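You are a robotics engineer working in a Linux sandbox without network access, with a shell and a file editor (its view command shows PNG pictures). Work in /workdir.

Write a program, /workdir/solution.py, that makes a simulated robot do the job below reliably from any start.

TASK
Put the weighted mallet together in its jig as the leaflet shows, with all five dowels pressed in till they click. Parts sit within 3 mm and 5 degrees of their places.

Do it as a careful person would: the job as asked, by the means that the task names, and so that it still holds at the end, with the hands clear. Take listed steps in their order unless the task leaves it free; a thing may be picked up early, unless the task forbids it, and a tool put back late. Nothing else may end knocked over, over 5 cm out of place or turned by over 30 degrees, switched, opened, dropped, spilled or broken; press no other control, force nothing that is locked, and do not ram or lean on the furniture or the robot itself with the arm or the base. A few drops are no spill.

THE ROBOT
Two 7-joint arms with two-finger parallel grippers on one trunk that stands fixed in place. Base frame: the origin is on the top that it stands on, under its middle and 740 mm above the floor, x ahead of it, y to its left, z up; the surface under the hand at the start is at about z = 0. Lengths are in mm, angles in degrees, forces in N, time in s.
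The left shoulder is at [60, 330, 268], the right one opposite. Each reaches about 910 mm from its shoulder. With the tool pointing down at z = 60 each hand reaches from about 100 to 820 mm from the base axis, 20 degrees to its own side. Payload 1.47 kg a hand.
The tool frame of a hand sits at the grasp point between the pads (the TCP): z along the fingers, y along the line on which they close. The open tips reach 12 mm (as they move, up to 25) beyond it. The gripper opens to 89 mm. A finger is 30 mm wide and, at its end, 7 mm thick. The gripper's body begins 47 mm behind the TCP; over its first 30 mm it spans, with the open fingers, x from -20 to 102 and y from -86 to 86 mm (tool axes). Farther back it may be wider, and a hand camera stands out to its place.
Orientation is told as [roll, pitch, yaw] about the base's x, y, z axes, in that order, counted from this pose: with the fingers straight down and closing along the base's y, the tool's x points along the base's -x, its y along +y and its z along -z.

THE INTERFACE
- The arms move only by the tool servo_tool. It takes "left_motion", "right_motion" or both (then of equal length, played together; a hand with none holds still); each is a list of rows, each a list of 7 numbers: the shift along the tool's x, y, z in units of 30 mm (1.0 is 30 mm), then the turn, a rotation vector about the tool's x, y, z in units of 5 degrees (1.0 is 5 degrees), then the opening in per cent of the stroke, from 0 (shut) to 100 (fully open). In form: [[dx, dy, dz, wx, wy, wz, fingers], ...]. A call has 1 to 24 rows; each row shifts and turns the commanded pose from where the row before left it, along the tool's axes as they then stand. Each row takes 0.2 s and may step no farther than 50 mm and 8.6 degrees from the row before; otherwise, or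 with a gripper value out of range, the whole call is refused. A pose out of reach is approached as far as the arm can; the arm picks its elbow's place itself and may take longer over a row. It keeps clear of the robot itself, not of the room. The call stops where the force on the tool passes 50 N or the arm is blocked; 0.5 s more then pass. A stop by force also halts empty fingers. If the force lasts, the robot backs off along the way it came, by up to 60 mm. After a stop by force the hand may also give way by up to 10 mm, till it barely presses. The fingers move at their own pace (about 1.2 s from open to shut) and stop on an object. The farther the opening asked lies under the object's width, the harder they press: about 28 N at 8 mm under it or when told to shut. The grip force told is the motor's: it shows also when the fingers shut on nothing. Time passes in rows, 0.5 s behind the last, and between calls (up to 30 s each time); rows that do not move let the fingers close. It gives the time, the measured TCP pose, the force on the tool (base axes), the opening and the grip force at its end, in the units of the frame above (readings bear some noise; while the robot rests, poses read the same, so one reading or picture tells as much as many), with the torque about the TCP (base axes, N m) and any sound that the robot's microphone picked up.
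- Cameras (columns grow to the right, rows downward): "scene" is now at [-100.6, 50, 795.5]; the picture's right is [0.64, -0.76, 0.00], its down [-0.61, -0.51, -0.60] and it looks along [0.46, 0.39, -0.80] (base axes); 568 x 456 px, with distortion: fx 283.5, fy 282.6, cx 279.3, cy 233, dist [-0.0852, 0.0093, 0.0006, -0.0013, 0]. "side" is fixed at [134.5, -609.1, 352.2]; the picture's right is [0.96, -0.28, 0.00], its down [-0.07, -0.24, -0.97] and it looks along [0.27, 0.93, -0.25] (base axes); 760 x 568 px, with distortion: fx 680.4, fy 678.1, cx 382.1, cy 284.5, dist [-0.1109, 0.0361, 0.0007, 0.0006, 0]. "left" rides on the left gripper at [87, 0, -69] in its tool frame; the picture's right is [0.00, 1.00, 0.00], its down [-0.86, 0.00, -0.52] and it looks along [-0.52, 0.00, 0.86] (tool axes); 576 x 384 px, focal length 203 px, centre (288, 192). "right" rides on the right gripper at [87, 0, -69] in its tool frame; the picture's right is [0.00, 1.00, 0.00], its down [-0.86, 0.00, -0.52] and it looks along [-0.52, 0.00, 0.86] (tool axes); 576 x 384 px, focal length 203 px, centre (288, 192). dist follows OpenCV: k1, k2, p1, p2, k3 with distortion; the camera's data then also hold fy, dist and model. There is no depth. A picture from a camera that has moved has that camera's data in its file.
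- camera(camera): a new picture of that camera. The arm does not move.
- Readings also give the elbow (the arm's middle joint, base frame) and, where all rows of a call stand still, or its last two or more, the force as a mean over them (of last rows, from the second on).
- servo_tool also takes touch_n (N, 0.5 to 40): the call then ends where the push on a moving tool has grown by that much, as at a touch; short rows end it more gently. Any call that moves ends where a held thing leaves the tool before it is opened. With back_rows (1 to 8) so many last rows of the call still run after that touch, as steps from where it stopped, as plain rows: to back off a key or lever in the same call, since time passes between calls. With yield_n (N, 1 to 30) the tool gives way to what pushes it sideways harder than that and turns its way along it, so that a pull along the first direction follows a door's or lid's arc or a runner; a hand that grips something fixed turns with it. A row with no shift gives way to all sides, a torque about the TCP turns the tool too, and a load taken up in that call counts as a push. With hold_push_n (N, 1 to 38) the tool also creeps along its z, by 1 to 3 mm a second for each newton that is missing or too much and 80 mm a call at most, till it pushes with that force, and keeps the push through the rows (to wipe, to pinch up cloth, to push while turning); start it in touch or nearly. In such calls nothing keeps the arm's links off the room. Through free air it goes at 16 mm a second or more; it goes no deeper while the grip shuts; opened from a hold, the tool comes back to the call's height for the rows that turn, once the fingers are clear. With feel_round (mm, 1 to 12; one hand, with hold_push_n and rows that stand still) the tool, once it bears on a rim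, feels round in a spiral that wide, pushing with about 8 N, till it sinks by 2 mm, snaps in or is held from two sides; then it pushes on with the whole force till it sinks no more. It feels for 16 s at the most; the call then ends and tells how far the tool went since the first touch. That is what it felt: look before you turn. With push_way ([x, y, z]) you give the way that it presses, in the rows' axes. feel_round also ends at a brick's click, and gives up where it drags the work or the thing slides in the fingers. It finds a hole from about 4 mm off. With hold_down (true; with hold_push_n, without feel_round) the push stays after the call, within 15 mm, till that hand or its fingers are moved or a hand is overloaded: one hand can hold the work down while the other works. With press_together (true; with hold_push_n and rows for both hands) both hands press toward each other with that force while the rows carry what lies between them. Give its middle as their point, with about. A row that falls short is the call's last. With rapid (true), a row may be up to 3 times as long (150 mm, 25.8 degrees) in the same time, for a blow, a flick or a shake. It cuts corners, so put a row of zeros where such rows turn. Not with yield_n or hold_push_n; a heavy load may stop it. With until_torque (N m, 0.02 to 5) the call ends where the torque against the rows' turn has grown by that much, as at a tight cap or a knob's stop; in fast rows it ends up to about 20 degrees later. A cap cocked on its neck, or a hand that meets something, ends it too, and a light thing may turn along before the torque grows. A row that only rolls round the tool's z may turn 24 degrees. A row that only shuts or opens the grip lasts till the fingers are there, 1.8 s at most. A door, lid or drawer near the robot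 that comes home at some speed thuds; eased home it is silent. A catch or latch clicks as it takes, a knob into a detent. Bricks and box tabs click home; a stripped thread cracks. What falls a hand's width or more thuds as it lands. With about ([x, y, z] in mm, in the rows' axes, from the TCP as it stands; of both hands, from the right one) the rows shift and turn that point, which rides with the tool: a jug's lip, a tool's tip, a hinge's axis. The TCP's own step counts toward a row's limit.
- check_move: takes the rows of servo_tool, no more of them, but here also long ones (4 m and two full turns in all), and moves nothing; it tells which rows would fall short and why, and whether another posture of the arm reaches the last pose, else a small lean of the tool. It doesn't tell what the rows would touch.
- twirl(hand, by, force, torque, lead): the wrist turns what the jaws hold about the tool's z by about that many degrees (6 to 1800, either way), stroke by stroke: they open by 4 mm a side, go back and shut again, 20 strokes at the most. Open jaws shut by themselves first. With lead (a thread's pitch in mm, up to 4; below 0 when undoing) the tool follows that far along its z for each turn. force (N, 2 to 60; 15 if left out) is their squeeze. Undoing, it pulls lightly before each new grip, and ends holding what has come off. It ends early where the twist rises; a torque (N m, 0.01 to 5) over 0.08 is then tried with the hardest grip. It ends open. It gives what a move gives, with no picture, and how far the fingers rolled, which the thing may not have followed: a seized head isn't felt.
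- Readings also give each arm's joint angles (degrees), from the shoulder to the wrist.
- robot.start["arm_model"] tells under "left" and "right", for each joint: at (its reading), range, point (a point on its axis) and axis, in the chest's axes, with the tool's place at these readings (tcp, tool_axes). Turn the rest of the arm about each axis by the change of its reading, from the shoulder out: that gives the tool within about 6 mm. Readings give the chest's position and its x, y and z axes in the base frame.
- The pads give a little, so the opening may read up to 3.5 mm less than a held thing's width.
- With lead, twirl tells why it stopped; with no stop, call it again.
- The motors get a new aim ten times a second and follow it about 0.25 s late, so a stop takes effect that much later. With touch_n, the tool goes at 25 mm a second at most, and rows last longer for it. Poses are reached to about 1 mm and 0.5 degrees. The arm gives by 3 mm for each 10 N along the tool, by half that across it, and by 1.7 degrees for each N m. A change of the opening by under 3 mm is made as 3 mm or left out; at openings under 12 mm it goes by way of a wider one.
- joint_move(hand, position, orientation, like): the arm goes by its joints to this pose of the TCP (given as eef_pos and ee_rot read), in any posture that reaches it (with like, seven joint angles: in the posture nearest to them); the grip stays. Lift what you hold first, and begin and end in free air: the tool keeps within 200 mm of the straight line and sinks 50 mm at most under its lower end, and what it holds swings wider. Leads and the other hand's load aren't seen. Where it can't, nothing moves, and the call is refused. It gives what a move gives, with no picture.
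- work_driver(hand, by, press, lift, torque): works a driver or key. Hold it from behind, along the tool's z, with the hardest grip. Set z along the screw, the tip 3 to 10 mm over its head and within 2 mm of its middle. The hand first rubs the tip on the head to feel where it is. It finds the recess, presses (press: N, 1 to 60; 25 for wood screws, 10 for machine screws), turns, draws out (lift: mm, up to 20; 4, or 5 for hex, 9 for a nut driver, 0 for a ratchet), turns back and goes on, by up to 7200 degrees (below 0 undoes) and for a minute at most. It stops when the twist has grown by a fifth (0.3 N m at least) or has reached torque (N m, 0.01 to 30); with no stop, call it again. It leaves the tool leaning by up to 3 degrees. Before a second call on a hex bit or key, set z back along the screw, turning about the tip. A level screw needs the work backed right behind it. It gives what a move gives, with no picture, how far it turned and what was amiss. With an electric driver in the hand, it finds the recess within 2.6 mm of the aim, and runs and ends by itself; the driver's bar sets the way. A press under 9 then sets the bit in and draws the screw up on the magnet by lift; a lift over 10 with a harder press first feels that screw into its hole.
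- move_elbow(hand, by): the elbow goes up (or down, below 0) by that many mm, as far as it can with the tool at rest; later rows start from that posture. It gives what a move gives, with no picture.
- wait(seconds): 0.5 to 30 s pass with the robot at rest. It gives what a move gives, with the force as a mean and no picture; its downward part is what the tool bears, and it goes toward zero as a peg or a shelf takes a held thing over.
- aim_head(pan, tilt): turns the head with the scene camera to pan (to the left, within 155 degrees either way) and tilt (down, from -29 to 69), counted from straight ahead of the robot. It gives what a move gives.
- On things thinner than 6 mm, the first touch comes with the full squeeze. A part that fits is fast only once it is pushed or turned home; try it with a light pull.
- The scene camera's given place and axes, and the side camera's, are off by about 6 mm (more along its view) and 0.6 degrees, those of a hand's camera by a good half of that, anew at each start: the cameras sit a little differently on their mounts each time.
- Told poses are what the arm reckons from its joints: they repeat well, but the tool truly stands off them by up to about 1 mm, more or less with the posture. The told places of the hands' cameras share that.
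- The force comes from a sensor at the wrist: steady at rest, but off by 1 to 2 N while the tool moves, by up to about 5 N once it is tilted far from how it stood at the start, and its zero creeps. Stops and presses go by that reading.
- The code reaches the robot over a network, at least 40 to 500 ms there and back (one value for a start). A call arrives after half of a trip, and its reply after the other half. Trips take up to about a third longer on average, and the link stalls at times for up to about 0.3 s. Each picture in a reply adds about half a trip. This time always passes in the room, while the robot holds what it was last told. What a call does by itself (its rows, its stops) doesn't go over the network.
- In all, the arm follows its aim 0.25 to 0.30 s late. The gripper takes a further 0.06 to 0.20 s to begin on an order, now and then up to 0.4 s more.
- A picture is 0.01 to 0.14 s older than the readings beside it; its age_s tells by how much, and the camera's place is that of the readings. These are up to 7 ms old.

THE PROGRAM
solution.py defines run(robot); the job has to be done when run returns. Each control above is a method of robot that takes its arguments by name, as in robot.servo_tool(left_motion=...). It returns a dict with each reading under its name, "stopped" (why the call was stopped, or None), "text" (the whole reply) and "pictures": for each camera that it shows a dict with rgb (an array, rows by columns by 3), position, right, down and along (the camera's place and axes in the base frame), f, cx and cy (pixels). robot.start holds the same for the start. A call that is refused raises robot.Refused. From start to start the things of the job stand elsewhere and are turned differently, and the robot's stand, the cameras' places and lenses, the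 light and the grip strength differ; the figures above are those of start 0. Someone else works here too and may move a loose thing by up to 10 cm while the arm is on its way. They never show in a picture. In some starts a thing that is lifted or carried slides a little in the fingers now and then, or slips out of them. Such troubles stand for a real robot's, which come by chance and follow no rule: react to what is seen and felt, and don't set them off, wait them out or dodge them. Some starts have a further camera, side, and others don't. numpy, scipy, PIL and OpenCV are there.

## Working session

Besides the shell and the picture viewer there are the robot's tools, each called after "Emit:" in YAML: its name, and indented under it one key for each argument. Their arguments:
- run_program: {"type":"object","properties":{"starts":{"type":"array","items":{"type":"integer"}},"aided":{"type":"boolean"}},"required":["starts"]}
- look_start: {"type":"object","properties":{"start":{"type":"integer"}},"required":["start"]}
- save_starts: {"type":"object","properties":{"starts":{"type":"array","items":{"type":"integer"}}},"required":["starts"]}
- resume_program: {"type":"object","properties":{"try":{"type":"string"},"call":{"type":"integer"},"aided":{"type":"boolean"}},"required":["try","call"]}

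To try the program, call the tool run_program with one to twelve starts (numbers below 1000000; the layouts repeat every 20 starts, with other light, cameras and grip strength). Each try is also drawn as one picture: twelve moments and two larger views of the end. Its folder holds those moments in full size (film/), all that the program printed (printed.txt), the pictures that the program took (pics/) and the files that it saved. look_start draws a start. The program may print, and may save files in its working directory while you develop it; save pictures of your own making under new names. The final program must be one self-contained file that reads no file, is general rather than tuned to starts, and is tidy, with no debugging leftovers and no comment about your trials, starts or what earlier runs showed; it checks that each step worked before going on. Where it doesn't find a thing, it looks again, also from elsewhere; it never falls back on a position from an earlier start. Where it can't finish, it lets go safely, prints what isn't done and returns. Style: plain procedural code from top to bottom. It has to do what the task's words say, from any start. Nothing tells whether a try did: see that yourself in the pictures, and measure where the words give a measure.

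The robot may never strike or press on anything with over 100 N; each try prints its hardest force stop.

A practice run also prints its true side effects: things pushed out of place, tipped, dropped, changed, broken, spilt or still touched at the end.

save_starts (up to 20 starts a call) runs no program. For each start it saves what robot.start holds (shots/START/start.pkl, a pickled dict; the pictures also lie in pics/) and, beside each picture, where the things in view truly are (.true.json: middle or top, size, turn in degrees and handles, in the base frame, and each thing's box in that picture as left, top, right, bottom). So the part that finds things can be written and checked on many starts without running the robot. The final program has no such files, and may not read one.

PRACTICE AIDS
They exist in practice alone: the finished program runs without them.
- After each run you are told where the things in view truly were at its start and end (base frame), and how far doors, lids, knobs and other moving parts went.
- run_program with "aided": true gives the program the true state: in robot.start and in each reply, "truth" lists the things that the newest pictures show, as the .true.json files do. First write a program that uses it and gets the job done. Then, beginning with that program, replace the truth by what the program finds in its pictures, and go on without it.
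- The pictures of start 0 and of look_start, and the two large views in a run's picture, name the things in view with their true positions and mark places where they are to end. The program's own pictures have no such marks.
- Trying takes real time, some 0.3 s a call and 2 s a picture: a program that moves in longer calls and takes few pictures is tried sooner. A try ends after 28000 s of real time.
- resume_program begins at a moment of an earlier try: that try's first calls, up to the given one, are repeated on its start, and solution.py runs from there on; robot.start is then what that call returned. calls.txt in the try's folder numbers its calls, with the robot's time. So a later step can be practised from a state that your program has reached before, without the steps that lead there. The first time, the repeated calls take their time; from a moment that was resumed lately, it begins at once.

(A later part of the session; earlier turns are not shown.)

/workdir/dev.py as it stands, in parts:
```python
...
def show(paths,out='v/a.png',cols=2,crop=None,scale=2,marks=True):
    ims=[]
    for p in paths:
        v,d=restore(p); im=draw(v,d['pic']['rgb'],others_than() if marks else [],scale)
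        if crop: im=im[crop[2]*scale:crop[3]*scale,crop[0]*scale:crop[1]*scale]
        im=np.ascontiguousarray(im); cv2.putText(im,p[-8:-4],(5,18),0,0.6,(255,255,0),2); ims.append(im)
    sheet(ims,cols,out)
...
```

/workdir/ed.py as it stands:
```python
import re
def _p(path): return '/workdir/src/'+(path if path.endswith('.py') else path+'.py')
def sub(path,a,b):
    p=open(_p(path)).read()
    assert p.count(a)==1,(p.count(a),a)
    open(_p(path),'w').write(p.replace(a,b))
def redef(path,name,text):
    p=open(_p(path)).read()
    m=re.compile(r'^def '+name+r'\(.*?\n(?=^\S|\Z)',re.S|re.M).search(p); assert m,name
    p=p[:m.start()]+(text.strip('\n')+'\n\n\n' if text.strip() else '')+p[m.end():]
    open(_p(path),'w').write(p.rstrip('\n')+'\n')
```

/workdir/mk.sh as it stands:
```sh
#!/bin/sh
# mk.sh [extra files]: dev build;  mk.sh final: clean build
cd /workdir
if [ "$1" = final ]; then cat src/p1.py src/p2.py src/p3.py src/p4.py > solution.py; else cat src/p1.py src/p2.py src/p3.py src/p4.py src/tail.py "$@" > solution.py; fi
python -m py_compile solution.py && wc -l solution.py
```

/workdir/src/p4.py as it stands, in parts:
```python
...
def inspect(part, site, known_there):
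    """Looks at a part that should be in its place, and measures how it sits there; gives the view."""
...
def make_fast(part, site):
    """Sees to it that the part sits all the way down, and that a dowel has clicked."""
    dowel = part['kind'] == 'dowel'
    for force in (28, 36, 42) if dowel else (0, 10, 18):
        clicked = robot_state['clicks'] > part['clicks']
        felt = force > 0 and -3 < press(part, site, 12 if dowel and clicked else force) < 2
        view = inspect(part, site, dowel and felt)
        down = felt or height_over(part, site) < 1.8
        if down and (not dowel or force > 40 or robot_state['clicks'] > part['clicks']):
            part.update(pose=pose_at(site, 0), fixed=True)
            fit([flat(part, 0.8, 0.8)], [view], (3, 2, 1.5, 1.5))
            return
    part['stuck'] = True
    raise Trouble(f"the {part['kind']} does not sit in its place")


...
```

```bash
cd /workdir && sed -n "/^STEP ('weight', 0, -41/,\$p" runs/040_start2105/log.txt | grep "inspect\|pressed\|STEP" | cut -c1-150 | tail -42 | grep -v "look" ; cat > /tmp/t7.py <<'EOF'
exec(open('dev.py').read())
show([f'runs/040_start2105/v{n:03d}.pkl' for n in (55,56,62,63,70,71)],'/tmp/a.png',3,(220,110,360,230),3,False)
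EOF
python /tmp/t7.py; grep -h -A1 "pressed" runs/03[2-9]_*/log.txt | grep -c . ; for d in runs/03[2479]_*; do sed -n "/^STEP ('weight/,/^STEP ('red/p" $d/log.txt | grep "^  inspect" | awk '{printf "%s/%s ", $2, $3}'; done
```

```text
STEP ('weight', 0, -41) [1003s] real 757
  inspect 5.3 [0.81, 0.83, 0.84, 0.28, 0.13, 0.19, 0.08] off [0.7, 0.1, 5.3] weight [416.6, 58.6, 41.8] yaw 0.1 tilt 0.0
  pressed 10: felt 1.2
  inspect 2.8 [0.9, 0.92, 0.92, 0.89, 0.15, 0.31, 0.29] off [-0.4, 0.7, 2.8] weight [415.5, 59.3, 39.3] yaw 0.1 tilt 0.1
  pressed 10: felt 1.1
  inspect 2.6 [0.9, 0.9, 0.89, 0.85, 0.15, 0.31, 0.19] off [-0.2, 0.7, 2.6] weight [415.6, 59.3, 39.1] yaw 0.1 tilt 0.1
  pressed 10: felt 0.9
  inspect 2.3 [0.86, 0.89, 0.87, 0.77, 0.17, 0.31, 0.3] off [-0.5, 0.6, 2.3] weight [415.4, 59.1, 38.8] yaw 0.1 tilt 0.1
  pressed 10: felt 0.9
  inspect 2.5 [0.83, 0.83, 0.84, 0.38, 0.34, 0.33, 0.28] off [-0.3, 0.6, 2.5] weight [415.5, 59.2, 39.0] yaw 0.1 tilt 0.1
  pressed 10: felt 0.8
  inspect 2.5 [0.87, 0.89, 0.89, 0.82, 0.21, 0.31, 0.29] off [-0.5, 0.7, 2.5] weight [415.4, 59.2, 39.0] yaw 0.1 tilt 0.1
  pressed 10: felt 0.8
  inspect 2.3 [0.81, 0.83, 0.83, 0.37, 0.29, 0.32, 0.15] off [-0.6, 0.6, 2.3] weight [415.3, 59.1, 38.8] yaw 0.1 tilt 0.1
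  pressed 10: felt 0.8
  inspect 0.2 [0.31, 0.32, 0.16, 0.04, 0.03, 0.06, 0.06] off [0.1, 0.2, 0.2] weight [416.0, 58.8, 36.7] yaw 0.1 tilt 0.1
STEP ('red cheek', 0, 0) [1452s] real 996
  inspect 0.1 [0.79, 0.79, 0.79, 0.21, 0.25, 0.26] off [0.1, -0.1, 0.1] red cheek [415.5, 100.2, 57.1] yaw 0.0 tilt 0.2
707
2.7/[0.84, 0.4/[1.14, 2.6/[0.94, -0.1/[1.14, 2.5/[0.82, 0.3/[1.19, 2.8/[0.91, 0.4/[1.15, 5.0/[0.89, 0.7/[0.55, 5.4/[0.81, 0.5/[1.15, 2.7/[0.49, 0.6/[1.16, 2.9/[0.88, 0.1/[0.76, 2.8/[0.83, 0.3/[0.35, 0.1/[0.95, 2.6/[0.8, 0.5/[1.17, 2.7/[0.38, 0.3/[1.18, 2.9/[0.72, 0.2/[1.17, 2.5/[0.86, 0.1/[1.18, 2.8/[0.79, 0.2/[1.19, 2.4/[0.75, 0.3/[1.14, 2.8/[0.81, 0.2/[1.15, 2.5/[0.8, 0.3/[1.17, 3.6/[0.84, 0.2/[1.16, 2.2/[0.87, 0.5/[1.17, 2.5/[0.79, -0.0/[1.16, 2.8/[0.83, 0.3/[1.18, 2.2/[0.73, 0.5/[1.16, 2.5/[0.96, 0.3/[1.18, -0.1/[0.98, 2.3/[0.85, 0.4/[1.17, 2.8/[0.89, 1.4/[1.04, 0.5/[1.01, 5.4/[0.53, 0.7/[0.82, 2.9/[0.85, 0.3/[1.17, 2.7/[0.77, 0.2/[1.16, 2.6/[0.91, 0.8/[1.17, 3.2/[0.83, 1.6/[0.72, 2.4/[0.83, 0.5/[1.18, 5.5/[0.8, 0.2/[1.15, 5.2/[0.79, 0.8/[1.16, 2.4/[0.8, 0.7/[1.15, 4.9/[0.81, 0.2/[1.18, 2.6/[0.83, 0.3/[1.18, 0.5/[1.05, 0.4/[0.91, 0.2/[0.94, 2.4/[0.71, 0.2/[1.19, 5.1/[0.81, 0.3/[1.18, 2.5/[0.83, 0.2/[1.18, 5.4/[0.88, 0.3/[1.19, 5.3/[0.83, 1.4/[1.11, 2.6/[0.68, 0.4/[1.16, 2.6/[0.72, 0.7/[1.18, 2.6/[0.79, -0.1/[1.17, 4.1/[0.66, 0.6/[1.17, 2.8/[0.81, 0.8/[1.16, 2.4/[0.92, 0.5/[1.17, 3.1/[0.72, 0.1/[1.2, 2.8/[0.72, -0.1/[1.2, 2.5/[0.83, 0.3/[1.12, 2.9/[0.84, 0.2/[0.83, 0.3/[1.09, 0.0/[1.02, 4.2/[0.78, 0.3/[1.09, 3.0/[0.51, 0.3/[0.81, 5.0/[0.81, 0.2/[1.16, 2.9/[0.69, -0.3/[1.14, 4.9/[0.77, 0.5/[1.17, 5.0/[0.78, 0.8/[1.17, 2.6/[0.77, 0.2/[1.16, 2.5/[0.84, 0.6/[0.96, Traceback (most recent call last):
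  File "/tmp/t7.py", line 2, in <module>
    show([f'runs/040_start2105/v{n:03d}.pkl' for n in (55,56,62,63,70,71)],'/tmp/a.png',3,(220,110,360,230),3,False)
    ~~~~^^^^^^^^^^^^^^^^^^^^^^^^^^^^^^^^^^^^^^^^^^^^^^^^^^^^^^^^^^^^^^^^^^^^^^^^^^^^^^^^^^^^^^^^^^^^^^^^^^^^^^^^^^^^
  File "<string>", line 43, in show
  File "/workdir/tools.py", line 10, in sheet
    cv2.imwrite(path,out[:,:,::-1])
    ~~~~~~~~~~~^^^^^^^^^^^^^^^^^^^^
cv2.error: OpenCV(4.12.0) /io/opencv/modules/imgcodecs/src/loadsave.cpp:1146: error: (-215:Assertion failed) !_img.empty() in function 'imwrite'
```

View /tmp/a.png

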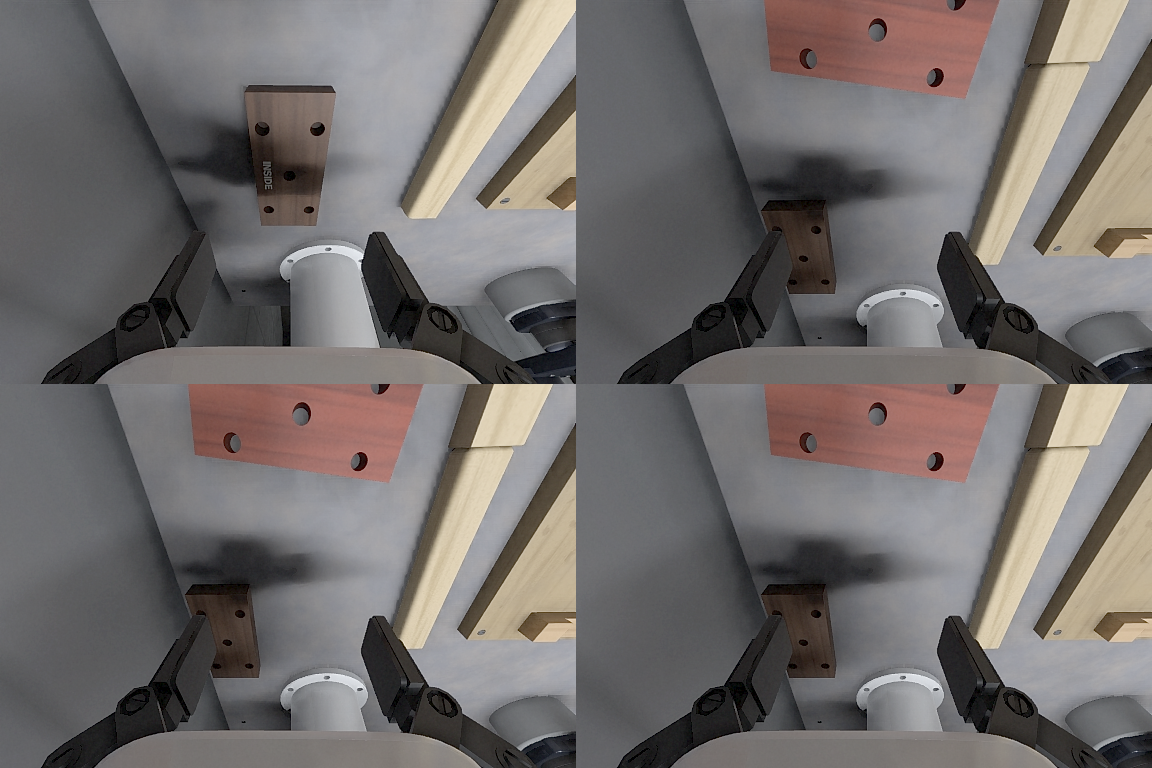

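```bash
cd /workdir && sed -i 's/(220,110,360,230)/(220,360,110,230)/' /tmp/t7.py && python /tmp/t7.py
```

```text
(no output)
```

View /tmp/a.png

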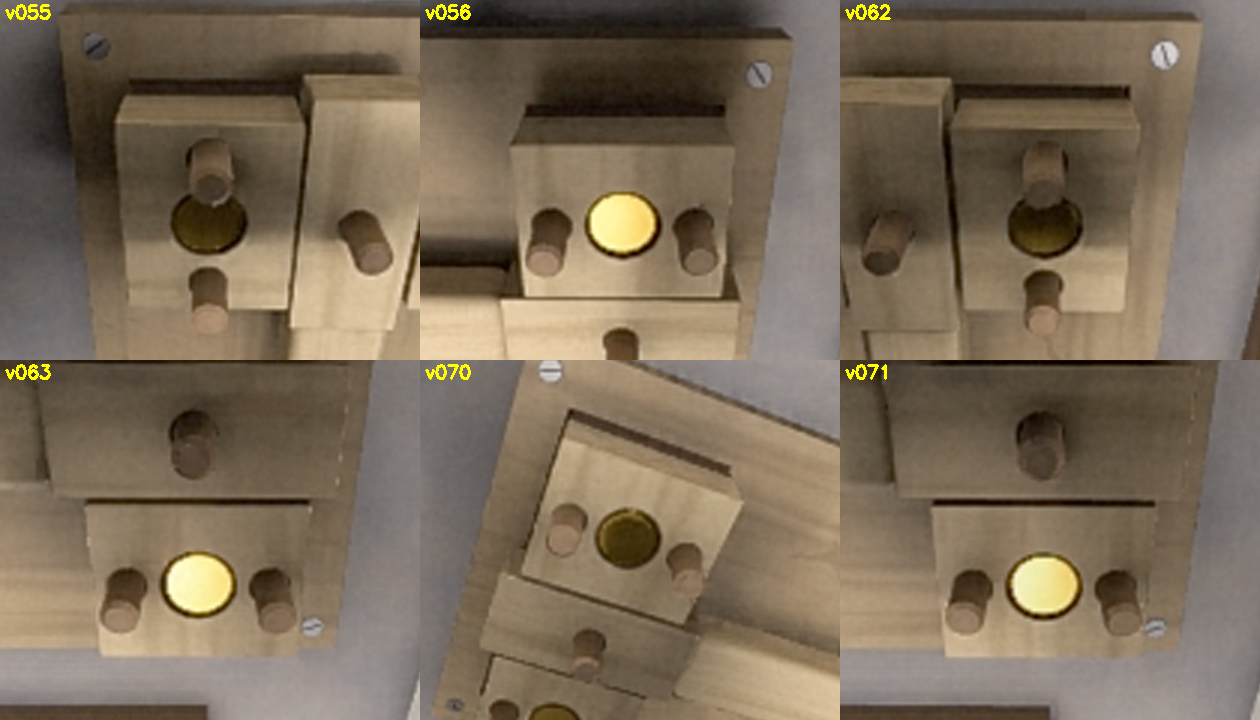

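```bash
cd /workdir && PYTHONPATH=. python - <<'EOF'
from ed import *
sub('p4', "view = inspect(part, site, dowel and felt)", "view = inspect(part, site, felt)")
EOF
cat > src/x_move.py <<'EOF'


# ======== dev only: stop once the first cheek is in
STEPS = STEPS[:1]
EOF
./mk.sh && cp -r src bak/src_j
```

```text
1865 solution.py
```

Emit:
run_program:
  starts: [2205,2215,2213,2210,2216,2218,2202,2203,2206,2207,2211,2212]

```text
start 2205: the program ran to its end; ended at 950 s after 521 calls; force stops 0; side effects: none; picture: runs/041_start2205/film.png
truly, at the start (base frame, mm): marked cheek middle [213.0, 362.0, 9.0], turned -54.0 degrees; mallet handle middle [329.0, 242.0, 11.0], turned -93.0 degrees; red cheek middle [449.0, 376.0, 9.0], turned -90.0 degrees; core block middle [98.0, -188.0, 11.0], turned 160.0 degrees; brass weight middle [461.0, -37.0, 11.0], turned 1.0 degrees; core block middle [538.0, -184.0, 11.0], turned -159.0 degrees; brass weight middle [437.0, -109.0, 11.0], turned -121.0 degrees; dowel middle [258.0, -38.0, 31.0], turned -90.0 degrees; dowel middle [294.0, -82.0, 31.0], turned -90.0 degrees; dowel middle [330.0, -38.0, 31.0], turned -90.0 degrees; dowel middle [366.0, -82.0, 31.0], turned -90.0 degrees; dowel middle [402.0, -38.0, 31.0], turned -90.0 degrees; leaflet middle [601.0, 84.0, 133.0], turned -93.0 degrees; vice screw middle [326.0, -301.0, 18.0], turned -89.0 degrees; vice screw middle [326.0, -371.0, 18.0], turned -91.0 degrees; vice screw middle [326.0, -436.0, 18.0], turned -88.0 degrees
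truly, at the end (base frame, mm): marked cheek middle [415.0, 99.0, 17.0], turned 90.0 degrees; mallet handle middle [320.0, 99.0, 37.0], turned -90.0 degrees; red cheek middle [415.0, 99.0, 57.0], turned 90.0 degrees; core block middle [416.0, 140.0, 37.0], turned 90.0 degrees; brass weight middle [415.0, 58.0, 37.0], turned -42.0 degrees; core block middle [415.0, 58.0, 37.0], turned -90.0 degrees; brass weight middle [416.0, 141.0, 37.0], turned -99.0 degrees; dowel middle [396.0, 141.0, 39.0], turned -87.0 degrees; dowel middle [395.0, 59.0, 39.0], turned -86.0 degrees; dowel middle [415.0, 99.0, 38.0], turned -82.0 degrees; dowel middle [435.0, 140.0, 39.0], turned -83.0 degrees; dowel middle [434.0, 58.0, 39.0], turned -91.0 degrees; leaflet middle [601.0, 84.0, 133.0], turned -93.0 degrees; vice screw middle [326.0, -436.0, 18.0], turned -88.0 degrees; vice screw middle [326.0, -371.0, 18.0], turned -91.0 degrees; vice screw middle [326.0, -301.0, 18.0], turned -89.0 degrees
Trying again, as the fingers did not get down to the marked cheek.
The mallet is put together.
END [950s] real 895 looks 67

start 2215: the program ran to its end; ended at 925 s after 531 calls; force stops 0; side effects: none; picture: runs/041_start2215/film.png
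truly, at the start (base frame, mm): marked cheek middle [234.0, 378.0, 9.0], turned 179.0 degrees; mallet handle middle [310.0, 248.0, 11.0], turned -89.0 degrees; red cheek middle [387.0, 368.0, 9.0], turned 82.0 degrees; core block middle [285.0, -201.0, 11.0], turned -9.0 degrees; brass weight middle [179.0, -200.0, 11.0], turned -156.0 degrees; core block middle [398.0, -153.0, 11.0], turned 124.0 degrees; brass weight middle [149.0, -103.0, 11.0], turned -163.0 degrees; dowel middle [258.0, -38.0, 31.0], turned -90.0 degrees; dowel middle [294.0, -82.0, 31.0], turned -90.0 degrees; dowel middle [330.0, -38.0, 31.0], turned -90.0 degrees; dowel middle [366.0, -82.0, 31.0], turned -90.0 degrees; dowel middle [402.0, -38.0, 31.0], turned -90.0 degrees; leaflet middle [619.0, 117.0, 133.0], turned -89.0 degrees; vice screw middle [326.0, -301.0, 18.0], turned -89.0 degrees; vice screw middle [326.0, -371.0, 18.0], turned -91.0 degrees; vice screw middle [326.0, -436.0, 18.0], turned -88.0 degrees
truly, at the end (base frame, mm): marked cheek middle [415.0, 100.0, 17.0], turned -90.0 degrees; mallet handle middle [320.0, 100.0, 37.0], turned -90.0 degrees; red cheek middle [415.0, 100.0, 57.0], turned 90.0 degrees; core block middle [415.0, 141.0, 37.0], turned -90.0 degrees; brass weight middle [414.0, 60.0, 37.0], turned -154.0 degrees; core block middle [414.0, 59.0, 37.0], turned -90.0 degrees; brass weight middle [415.0, 141.0, 37.0], turned -172.0 degrees; dowel middle [395.0, 141.0, 39.0], turned -85.0 degrees; dowel middle [395.0, 59.0, 39.0], turned -90.0 degrees; dowel middle [415.0, 100.0, 39.0], turned -90.0 degrees; dowel middle [434.0, 141.0, 39.0], turned -90.0 degrees; dowel middle [434.0, 59.0, 38.0], turned -83.0 degrees; leaflet middle [619.0, 117.0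, 133.0], turned -89.0 degrees; vice screw middle [326.0, -436.0, 18.0], turned -88.0 degrees; vice screw middle [326.0, -371.0, 18.0], turned -91.0 degrees; vice screw middle [326.0, -301.0, 18.0], turned -89.0 degrees
Trying again, as the block slipped out of the fingers.
The mallet is put together.
END [925s] real 899 looks 74

start 2213: the program ran to its end; ended at 890 s after 503 calls; force stops 0; side effects: none; picture: runs/041_start2213/film.png
truly, at the start (base frame, mm): marked cheek middle [247.0, 364.0, 9.0], turned -82.0 degrees; mallet handle middle [306.0, 241.0, 11.0], turned -89.0 degrees; red cheek middle [463.0, 385.0, 9.0], turned -163.0 degrees; core block middle [132.0, -4.0, 11.0], turned -144.0 degrees; brass weight middle [512.0, -186.0, 11.0], turned 65.0 degrees; core block middle [417.0, -209.0, 11.0], turned 116.0 degrees; brass weight middle [166.0, -256.0, 11.0], turned 8.0 degrees; dowel middle [258.0, -38.0, 31.0], turned -90.0 degrees; dowel middle [294.0, -82.0, 31.0], turned -90.0 degrees; dowel middle [330.0, -38.0, 31.0], turned -90.0 degrees; dowel middle [366.0, -82.0, 31.0], turned -90.0 degrees; dowel middle [402.0, -38.0, 31.0], turned -90.0 degrees; leaflet middle [615.0, 82.0, 133.0], turned -90.0 degrees; vice screw middle [326.0, -301.0, 18.0], turned -89.0 degrees; vice screw middle [326.0, -371.0, 18.0], turned -91.0 degrees
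truly, at the end (base frame, mm): marked cheek middle [414.0, 99.0, 17.0], turned 90.0 degrees; mallet handle middle [320.0, 99.0, 37.0], turned -90.0 degrees; red cheek middle [414.0, 99.0, 57.0], turned -90.0 degrees; core block middle [414.0, 140.0, 37.0], turned -90.0 degrees; brass weight middle [414.0, 58.0, 37.0], turned 62.0 degrees; core block middle [414.0, 58.0, 37.0], turned -90.0 degrees; brass weight middle [414.0, 140.0, 37.0], turned -31.0 degrees; dowel middle [395.0, 140.0, 39.0], turned -89.0 degrees; dowel middle [395.0, 58.0, 39.0], turned -89.0 degrees; dowel middle [414.0, 99.0, 38.0], turned -80.0 degrees; dowel middle [434.0, 140.0, 38.0], turned -85.0 degrees; dowel middle [434.0, 58.0, 39.0], turned -80.0 degrees; leaflet middle [615.0, 82.0, 133.0], turned -90.0 degrees; vice screw middle [326.0, -436.0, 18.0], turned -88.0 degrees; vice screw middle [326.0, -371.0, 18.0], turned -91.0 degrees; vice screw middle [326.0, -301.0, 18.0], turned -89.0 degrees
Trying again, as the fingers did not get down to the handle.
The mallet is put together.
END [890s] real 841 looks 67

start 2210: the program ran to its end; ended at 818 s after 471 calls; force stops 0; side effects: none; picture: runs/041_start2210/film.png
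truly, at the start (base frame, mm): marked cheek middle [179.0, 460.0, 9.0], turned 137.0 degrees; mallet handle middle [336.0, 290.0, 11.0], turned -96.0 degrees; red cheek middle [422.0, 416.0, 9.0], turned 172.0 degrees; core block middle [177.0, 20.0, 11.0], turned -156.0 degrees; brass weight middle [255.0, -14.0, 11.0], turned -153.0 degrees; core block middle [399.0, -130.0, 11.0], turned -163.0 degrees; brass weight middle [334.0, 52.0, 11.0], turned 176.0 degrees; dowel middle [308.0, 12.0, 31.0], turned -90.0 degrees; dowel middle [344.0, -32.0, 31.0], turned -90.0 degrees; dowel middle [380.0, 12.0, 31.0], turned -90.0 degrees; dowel middle [416.0, -32.0, 31.0], turned -90.0 degrees; dowel middle [452.0, 12.0, 31.0], turned -90.0 degrees; leaflet middle [658.0, 231.0, 133.0], turned -86.0 degrees; vice screw middle [376.0, -251.0, 18.0], turned -89.0 degrees
truly, at the end (base frame, mm): marked cheek middle [466.0, 149.0, 17.0], turned -90.0 degrees; mallet handle middle [372.0, 150.0, 37.0], turned -90.0 degrees; red cheek middle [465.0, 149.0, 57.0], turned -89.0 degrees; core block middle [465.0, 190.0, 37.0], turned -89.0 degrees; brass weight middle [465.0, 190.0, 37.0], turned -149.0 degrees; core block middle [466.0, 108.0, 37.0], turned -90.0 degrees; brass weight middle [466.0, 108.0, 37.0], turned -97.0 degrees; dowel middle [446.0, 190.0, 40.0], turned -81.0 degrees; dowel middle [446.0, 108.0, 39.0], turned -80.0 degrees; dowel middle [466.0, 150.0, 38.0], turned -79.0 degrees; dowel middle [485.0, 190.0, 39.0], turned -79.0 degrees; dowel middle [485.0, 109.0, 38.0], turned -83.0 degrees; leaflet middle [658.0, 231.0, 133.0], turned -86.0 degrees; vice screw middle [376.0, -386.0, 18.0], turned -88.0 degrees; vice screw middle [376.0, -321.0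, 18.0], turned -91.0 degrees; vice screw middle [376.0, -251.0, 18.0], turned -89.0 degrees
The mallet is put together.
END [818s] real 686 looks 70

start 2216: the program ran to its end; ended at 778 s after 473 calls; force stops 0; side effects: none; picture: runs/041_start2216/film.png
truly, at the start (base frame, mm): marked cheek middle [215.0, 410.0, 9.0], turned -17.0 degrees; mallet handle middle [422.0, 311.0, 11.0], turned -96.0 degrees; red cheek middle [424.0, 424.0, 9.0], turned 85.0 degrees; core block middle [151.0, -7.0, 11.0], turned -90.0 degrees; brass weight middle [257.0, -38.0, 11.0], turned -91.0 degrees; core block middle [189.0, -235.0, 11.0], turned 49.0 degrees; brass weight middle [435.0, -130.0, 11.0], turned 142.0 degrees; dowel middle [308.0, 12.0, 31.0], turned -90.0 degrees; dowel middle [344.0, -32.0, 31.0], turned -90.0 degrees; dowel middle [380.0, 12.0, 31.0], turned -90.0 degrees; dowel middle [416.0, -32.0, 31.0], turned -90.0 degrees; dowel middle [452.0, 12.0, 31.0], turned -90.0 degrees; vice screw middle [376.0, -251.0, 18.0], turned -89.0 degrees; leaflet middle [673.0, 87.0, 133.0], turned -88.0 degrees; vice screw middle [376.0, -321.0, 18.0], turned -91.0 degrees; vice screw middle [376.0, -386.0, 18.0], turned -88.0 degrees
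truly, at the end (base frame, mm): marked cheek middle [464.0, 150.0, 17.0], turned 90.0 degrees; mallet handle middle [370.0, 150.0, 37.0], turned -90.0 degrees; red cheek middle [465.0, 150.0, 57.0], turned 90.0 degrees; core block middle [465.0, 191.0, 37.0], turned -90.0 degrees; brass weight middle [465.0, 192.0, 37.0], turned -92.0 degrees; core block middle [465.0, 109.0, 37.0], turned 90.0 degrees; brass weight middle [464.0, 110.0, 37.0], turned 150.0 degrees; dowel middle [445.0, 191.0, 38.0], turned -84.0 degrees; dowel middle [445.0, 109.0, 39.0], turned -85.0 degrees; dowel middle [465.0, 150.0, 39.0], turned -87.0 degrees; dowel middle [484.0, 191.0, 38.0], turned -88.0 degrees; dowel middle [485.0, 109.0, 38.0], turned -87.0 degrees; leaflet middle [673.0, 87.0, 133.0], turned -88.0 degrees; vice screw middle [376.0, -386.0, 18.0], turned -88.0 degrees; vice screw middle [376.0, -321.0, 18.0], turned -91.0 degrees; vice screw middle [376.0, -251.0, 18.0], turned -89.0 degrees
The mallet is put together.
END [778s] real 606 looks 63

start 2218: the program ran to its end; ended at 994 s after 504 calls; force stops 0; side effects: none; picture: runs/041_start2218/film.png
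truly, at the start (base frame, mm): marked cheek middle [153.0, 143.0, 9.0], turned -102.0 degrees; mallet handle middle [377.0, 252.0, 11.0], turned -95.0 degrees; red cheek middle [450.0, 376.0, 9.0], turned -107.0 degrees; core block middle [155.0, -202.0, 11.0], turned -126.0 degrees; brass weight middle [210.0, -118.0, 11.0], turned -36.0 degrees; core block middle [457.0, -201.0, 11.0], turned 72.0 degrees; brass weight middle [632.0, -207.0, 11.0], turned -33.0 degrees; dowel middle [308.0, -38.0, 31.0], turned -90.0 degrees; dowel middle [344.0, -82.0, 31.0], turned -90.0 degrees; dowel middle [380.0, -38.0, 31.0], turned -90.0 degrees; dowel middle [416.0, -82.0, 31.0], turned -90.0 degrees; dowel middle [452.0, -38.0, 31.0], turned -90.0 degrees; vice screw middle [376.0, -301.0, 18.0], turned -89.0 degrees; vice screw middle [376.0, -371.0, 18.0], turned -91.0 degrees; leaflet middle [659.0, 134.0, 133.0], turned -96.0 degrees; vice screw middle [376.0, -436.0, 18.0], turned -88.0 degrees
truly, at the end (base frame, mm): marked cheek middle [464.0, 101.0, 17.0], turned -90.0 degrees; mallet handle middle [370.0, 100.0, 37.0], turned -90.0 degrees; red cheek middle [465.0, 101.0, 57.0], turned 91.0 degrees; core block middle [465.0, 142.0, 37.0], turned -90.0 degrees; brass weight middle [464.0, 143.0, 37.0], turned -32.0 degrees; core block middle [465.0, 60.0, 37.0], turned 90.0 degrees; brass weight middle [465.0, 61.0, 37.0], turned -36.0 degrees; dowel middle [445.0, 142.0, 39.0], turned -90.0 degrees; dowel middle [445.0, 60.0, 39.0], turned -89.0 degrees; dowel middle [465.0, 101.0, 39.0], turned -83.0 degrees; dowel middle [484.0, 142.0, 38.0], turned -82.0 degrees; dowel middle [484.0, 60.0, 38.0], turned -84.0 degrees; leaflet middle [659.0, 134.0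, 133.0], turned -96.0 degrees; vice screw middle [376.0, -436.0, 18.0], turned -88.0 degrees; vice screw middle [376.0, -371.0, 18.0], turned -91.0 degrees; vice screw middle [376.0, -301.0, 18.0], turned -89.0 degrees
The mallet is put together.
END [994s] real 857 looks 67

start 2202: the program ran to its end; ended at 828 s after 440 calls; force stops 0; side effects: none; picture: runs/041_start2202/film.png
truly, at the start (base frame, mm): marked cheek middle [121.0, 613.0, 9.0], turned -130.0 degrees; mallet handle middle [261.0, 489.0, 11.0], turned -85.0 degrees; red cheek middle [396.0, 596.0, 9.0], turned 153.0 degrees; core block middle [264.0, 105.0, 11.0], turned -23.0 degrees; brass weight middle [223.0, 196.0, 11.0], turned 105.0 degrees; core block middle [458.0, 67.0, 11.0], turned 140.0 degrees; brass weight middle [501.0, 252.0, 11.0], turned 93.0 degrees; dowel middle [308.0, 212.0, 31.0], turned -90.0 degrees; dowel middle [344.0, 168.0, 31.0], turned -90.0 degrees; dowel middle [380.0, 212.0, 31.0], turned -90.0 degrees; dowel middle [416.0, 168.0, 31.0], turned -90.0 degrees; dowel middle [452.0, 212.0, 31.0], turned -90.0 degrees; vice screw middle [376.0, -51.0, 18.0], turned -89.0 degrees; vice screw middle [376.0, -121.0, 18.0], turned -91.0 degrees; leaflet middle [663.0, 420.0, 133.0], turned -94.0 degrees; vice screw middle [376.0, -186.0, 18.0], turned -88.0 degrees
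truly, at the end (base frame, mm): marked cheek middle [466.0, 351.0, 17.0], turned -90.0 degrees; mallet handle middle [372.0, 351.0, 37.0], turned -90.0 degrees; red cheek middle [466.0, 352.0, 57.0], turned -90.0 degrees; core block middle [466.0, 392.0, 37.0], turned 90.0 degrees; brass weight middle [466.0, 393.0, 37.0], turned 98.0 degrees; core block middle [466.0, 310.0, 37.0], turned -90.0 degrees; brass weight middle [467.0, 309.0, 37.0], turned -175.0 degrees; dowel middle [447.0, 392.0, 39.0], turned -79.0 degrees; dowel middle [447.0, 310.0, 39.0], turned -90.0 degrees; dowel middle [466.0, 351.0, 39.0], turned -85.0 degrees; dowel middle [486.0, 392.0, 39.0], turned -79.0 degrees; dowel middle [486.0, 310.0, 39.0], turned -82.0 degrees; leaflet middle [663.0, 420.0, 133.0], turned -94.0 degrees; padauk socket knob middle [365.0, -532.0, 17.0], turned -68.0 degrees; vice screw middle [376.0, -186.0, 18.0], turned -88.0 degrees; walnut socket knob middle [365.0, -668.0, 17.0], turned -79.0 degrees
Trying again, as the fingers did not get down to the marked cheek.
The mallet is put together.
END [828s] real 648 looks 61

start 2203: the program ran to its end; ended at 1007 s after 548 calls; force stops 0; side effects: none; picture: runs/041_start2203/film.png
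truly, at the start (base frame, mm): marked cheek middle [136.0, 576.0, 9.0], turned 6.0 degrees; mallet handle middle [374.0, 549.0, 11.0], turned -93.0 degrees; red cheek middle [321.0, 681.0, 9.0], turned -101.0 degrees; core block middle [278.0, 67.0, 11.0], turned -166.0 degrees; brass weight middle [169.0, 205.0, 11.0], turned 49.0 degrees; core block middle [464.0, 273.0, 11.0], turned 68.0 degrees; brass weight middle [443.0, 99.0, 11.0], turned -22.0 degrees; dowel middle [258.0, 262.0, 31.0], turned -90.0 degrees; dowel middle [294.0, 218.0, 31.0], turned -90.0 degrees; dowel middle [330.0, 262.0, 31.0], turned -90.0 degrees; dowel middle [366.0, 218.0, 31.0], turned -90.0 degrees; dowel middle [402.0, 262.0, 31.0], turned -90.0 degrees; leaflet middle [620.0, 422.0, 133.0], turned -90.0 degrees; vice screw middle [326.0, -1.0, 18.0], turned -89.0 degrees; vice screw middle [326.0, -71.0, 18.0], turned -91.0 degrees; vice screw middle [326.0, -136.0, 18.0], turned -88.0 degrees
truly, at the end (base frame, mm): marked cheek middle [415.0, 400.0, 17.0], turned 90.0 degrees; mallet handle middle [321.0, 399.0, 37.0], turned -90.0 degrees; red cheek middle [416.0, 400.0, 57.0], turned -90.0 degrees; core block middle [414.0, 441.0, 37.0], turned -90.0 degrees; brass weight middle [414.0, 441.0, 37.0], turned 78.0 degrees; core block middle [415.0, 359.0, 37.0], turned 90.0 degrees; brass weight middle [415.0, 359.0, 37.0], turned -20.0 degrees; dowel middle [395.0, 441.0, 39.0], turned -83.0 degrees; dowel middle [396.0, 359.0, 39.0], turned -83.0 degrees; dowel middle [415.0, 400.0, 39.0], turned -90.0 degrees; dowel middle [434.0, 441.0, 38.0], turned -82.0 degrees; dowel middle [435.0, 359.0, 39.0], turned -80.0 degrees; leaflet middle [620.0, 422.0, 133.0],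 turned -90.0 degrees; padauk socket knob middle [315.0, -482.0, 17.0], turned -68.0 degrees; walnut socket knob middle [315.0, -618.0, 17.0], turned -79.0 degrees; leaflet middle [624.0, -310.0, 133.0], turned -90.0 degrees
Trying again, as the handle slipped out of the fingers.
Trying again, as the fingers did not close on the red cheek.
The mallet is put together.
END [1007s] real 943 looks 83

start 2206: the program ran to its end; ended at 788 s after 520 calls; force stops 0; side effects: none; picture: runs/041_start2206/film.png
truly, at the start (base frame, mm): marked cheek middle [193.0, 530.0, 9.0], turned 15.0 degrees; mallet handle middle [183.0, 254.0, 11.0], turned 0.0 degrees; red cheek middle [369.0, 561.0, 9.0], turned 12.0 degrees; core block middle [324.0, 72.0, 11.0], turned 101.0 degrees; brass weight middle [247.0, 67.0, 11.0], turned -114.0 degrees; core block middle [438.0, 51.0, 11.0], turned -131.0 degrees; brass weight middle [238.0, 247.0, 11.0], turned 61.0 degrees; dowel middle [308.0, 212.0, 31.0], turned -90.0 degrees; dowel middle [344.0, 168.0, 31.0], turned -90.0 degrees; dowel middle [380.0, 212.0, 31.0], turned -90.0 degrees; dowel middle [416.0, 168.0, 31.0], turned -90.0 degrees; dowel middle [452.0, 212.0, 31.0], turned -90.0 degrees; vice screw middle [376.0, -51.0, 18.0], turned -89.0 degrees; vice screw middle [376.0, -121.0, 18.0], turned -91.0 degrees; vice screw middle [376.0, -186.0, 18.0], turned -88.0 degrees; leaflet middle [639.0, 284.0, 133.0], turned -93.0 degrees
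truly, at the end (base frame, mm): marked cheek middle [466.0, 349.0, 17.0], turned 90.0 degrees; mallet handle middle [372.0, 349.0, 37.0], turned -90.0 degrees; red cheek middle [466.0, 350.0, 57.0], turned 90.0 degrees; core block middle [466.0, 391.0, 37.0], turned -90.0 degrees; brass weight middle [466.0, 308.0, 37.0], turned -116.0 degrees; core block middle [466.0, 309.0, 37.0], turned -90.0 degrees; brass weight middle [467.0, 390.0, 37.0], turned 143.0 degrees; dowel middle [446.0, 391.0, 39.0], turned -87.0 degrees; dowel middle [446.0, 309.0, 40.0], turned -90.0 degrees; dowel middle [466.0, 349.0, 39.0], turned -79.0 degrees; dowel middle [485.0, 391.0, 38.0], turned -90.0 degrees; dowel middle [485.0, 308.0, 38.0], turned -81.0 degrees; leaflet middle [639.0, 284.0, 133.0], turned -93.0 degrees; padauk socket knob middle [365.0, -532.0, 17.0], turned -68.0 degrees; vice screw middle [376.0, -186.0, 18.0], turned -88.0 degrees; walnut socket knob middle [365.0, -668.0, 17.0], turned -79.0 degrees
Trying again, as the dowel slipped out of the fingers.
Trying again, as the block slipped out of the fingers.
Trying again, as the red cheek slipped out of the fingers.
The mallet is put together.
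END [788s] real 760 looks 81

start 2207: the program ran to its end; ended at 711 s after 456 calls; force stops 0; side effects: none; picture: runs/041_start2207/film.png
truly, at the start (base frame, mm): marked cheek middle [137.0, 528.0, 9.0], turned -58.0 degrees; mallet handle middle [411.0, 512.0, 11.0], turned -98.0 degrees; red cheek middle [400.0, 635.0, 9.0], turned -125.0 degrees; core block middle [181.0, 236.0, 11.0], turned 92.0 degrees; brass weight middle [501.0, 210.0, 11.0], turned -10.0 degrees; core block middle [292.0, 100.0, 11.0], turned 126.0 degrees; brass weight middle [182.0, 36.0, 11.0], turned -40.0 degrees; dowel middle [308.0, 212.0, 31.0], turned -90.0 degrees; dowel middle [344.0, 168.0, 31.0], turned -90.0 degrees; dowel middle [380.0, 212.0, 31.0], turned -90.0 degrees; dowel middle [416.0, 168.0, 31.0], turned -90.0 degrees; dowel middle [452.0, 212.0, 31.0], turned -90.0 degrees; vice screw middle [376.0, -51.0, 18.0], turned -89.0 degrees; vice screw middle [376.0, -121.0, 18.0], turned -91.0 degrees; vice screw middle [376.0, -186.0, 18.0], turned -88.0 degrees; leaflet middle [672.0, 414.0, 133.0], turned -88.0 degrees
truly, at the end (base frame, mm): marked cheek middle [465.0, 350.0, 17.0], turned 90.0 degrees; mallet handle middle [371.0, 350.0, 37.0], turned -90.0 degrees; red cheek middle [465.0, 350.0, 57.0], turned -90.0 degrees; core block middle [465.0, 392.0, 37.0], turned -90.0 degrees; brass weight middle [465.0, 308.0, 37.0], turned -14.0 degrees; core block middle [465.0, 309.0, 37.0], turned -90.0 degrees; brass weight middle [464.0, 391.0, 37.0], turned -31.0 degrees; dowel middle [446.0, 391.0, 39.0], turned -84.0 degrees; dowel middle [446.0, 309.0, 38.0], turned -88.0 degrees; dowel middle [465.0, 350.0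, 39.0], turned -86.0 degrees; dowel middle [485.0, 391.0, 39.0], turned -89.0 degrees; dowel middle [485.0, 309.0, 39.0], turned -84.0 degrees; leaflet middle [672.0, 414.0, 133.0], turned -88.0 degrees; padauk socket knob middle [365.0, -532.0, 17.0], turned -68.0 degrees; vice screw middle [376.0, -186.0, 18.0], turned -88.0 degrees; walnut socket knob middle [365.0, -668.0, 17.0], turned -79.0 degrees
The mallet is put together.
END [711s] real 624 looks 62

start 2211: the program ran to its end; ended at 906 s after 580 calls; force stops 0; side effects: none; picture: runs/041_start2211/film.png
truly, at the start (base frame, mm): marked cheek middle [175.0, 608.0, 9.0], turned 135.0 degrees; mallet handle middle [393.0, 511.0, 11.0], turned -102.0 degrees; red cheek middle [446.0, 664.0, 9.0], turned 130.0 degrees; core block middle [186.0, 236.0, 11.0], turned 16.0 degrees; brass weight middle [433.0, 96.0, 11.0], turned 23.0 degrees; core block middle [571.0, 101.0, 11.0], turned 58.0 degrees; brass weight middle [270.0, 237.0, 11.0], turned -111.0 degrees; dowel middle [308.0, 212.0, 31.0], turned -90.0 degrees; dowel middle [344.0, 168.0, 31.0], turned -90.0 degrees; dowel middle [380.0, 212.0, 31.0], turned -90.0 degrees; dowel middle [416.0, 168.0, 31.0], turned -90.0 degrees; dowel middle [452.0, 212.0, 31.0], turned -90.0 degrees; leaflet middle [664.0, 427.0, 133.0], turned -86.0 degrees; vice screw middle [376.0, -51.0, 18.0], turned -89.0 degrees; vice screw middle [376.0, -121.0, 18.0], turned -91.0 degrees; vice screw middle [376.0, -186.0, 18.0], turned -88.0 degrees
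truly, at the end (base frame, mm): marked cheek middle [465.0, 351.0, 17.0], turned -90.0 degrees; mallet handle middle [370.0, 351.0, 37.0], turned -90.0 degrees; red cheek middle [465.0, 351.0, 57.0], turned -90.0 degrees; core block middle [465.0, 392.0, 37.0], turned 90.0 degrees; brass weight middle [465.0, 309.0, 37.0], turned 38.0 degrees; core block middle [465.0, 310.0, 37.0], turned 90.0 degrees; brass weight middle [465.0, 392.0, 37.0], turned -108.0 degrees; dowel middle [445.0, 392.0, 39.0], turned -90.0 degrees; dowel middle [445.0, 310.0, 39.0], turned -84.0 degrees; dowel middle [465.0, 351.0, 39.0], turned -86.0 degrees; dowel middle [484.0, 392.0, 38.0], turned -83.0 degrees; dowel middle [484.0, 310.0, 40.0], turned -13.0 degrees; leaflet middle [664.0, 427.0, 133.0], turned -86.0 degrees; padauk socket knob middle [365.0, -532.0, 17.0], turned -68.0 degrees; vice screw middle [376.0, -186.0, 18.0], turned -88.0 degrees; walnut socket knob middle [365.0, -668.0, 17.0], turned -79.0 degrees
Trying again, as the marked cheek slipped out of the fingers.
Trying again, as the dowel slipped out of the fingers.
Trying again, as the weight slipped out of the fingers.
Trying again, as the weight slipped out of the fingers.
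The mallet is put together.
END [906s] real 813 looks 92

start 2212: the program ran to its end; ended at 967 s after 544 calls; force stops 0; side effects: none; picture: runs/041_start2212/film.png
truly, at the start (base frame, mm): marked cheek middle [240.0, 547.0, 9.0], turned -49.0 degrees; mallet handle middle [298.0, 385.0, 11.0], turned -84.0 degrees; red cheek middle [441.0, 514.0, 9.0], turned -94.0 degrees; core block middle [385.0, -67.0, 11.0], turned 37.0 degrees; brass weight middle [479.0, 33.0, 11.0], turned -133.0 degrees; core block middle [509.0, -72.0, 11.0], turned -50.0 degrees; brass weight middle [252.0, -37.0, 11.0], turned 69.0 degrees; dowel middle [308.0, 112.0, 31.0], turned -90.0 degrees; dowel middle [344.0, 68.0, 31.0], turned -90.0 degrees; dowel middle [380.0, 112.0, 31.0], turned -90.0 degrees; dowel middle [416.0, 68.0, 31.0], turned -90.0 degrees; dowel middle [452.0, 112.0, 31.0], turned -90.0 degrees; vice screw middle [376.0, -151.0, 18.0], turned -89.0 degrees; leaflet middle [662.0, 257.0, 133.0], turned -94.0 degrees; vice screw middle [376.0, -221.0, 18.0], turned -91.0 degrees
truly, at the end (base frame, mm): marked cheek middle [464.0, 250.0, 17.0], turned 90.0 degrees; mallet handle middle [370.0, 250.0, 37.0], turned -90.0 degrees; red cheek middle [464.0, 250.0, 57.0], turned -90.0 degrees; core block middle [464.0, 291.0, 37.0], turned 90.0 degrees; brass weight middle [464.0, 210.0, 37.0], turned -84.0 degrees; core block middle [464.0, 209.0, 37.0], turned 90.0 degrees; brass weight middle [464.0, 291.0, 37.0], turned 70.0 degrees; dowel middle [445.0, 291.0, 39.0], turned -79.0 degrees; dowel middle [445.0, 209.0, 39.0], turned -83.0 degrees; dowel middle [464.0, 250.0, 39.0], turned -87.0 degrees; dowel middle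 [484.0, 291.0, 39.0], turned -90.0 degrees; dowel middle [484.0, 209.0, 39.0], turned -88.0 degrees; leaflet middle [662.0, 257.0, 133.0], turned -94.0 degrees; vice screw middle [376.0, -286.0, 18.0], turned -88.0 degrees; vice screw middle [376.0, -221.0, 18.0], turned -91.0 degrees; padauk socket knob middle [365.0, -632.0, 17.0], turned -68.0 degrees
Trying again, as the dowel slipped out of the fingers.
The mallet is put together.
END [967s] real 822 looks 83
```

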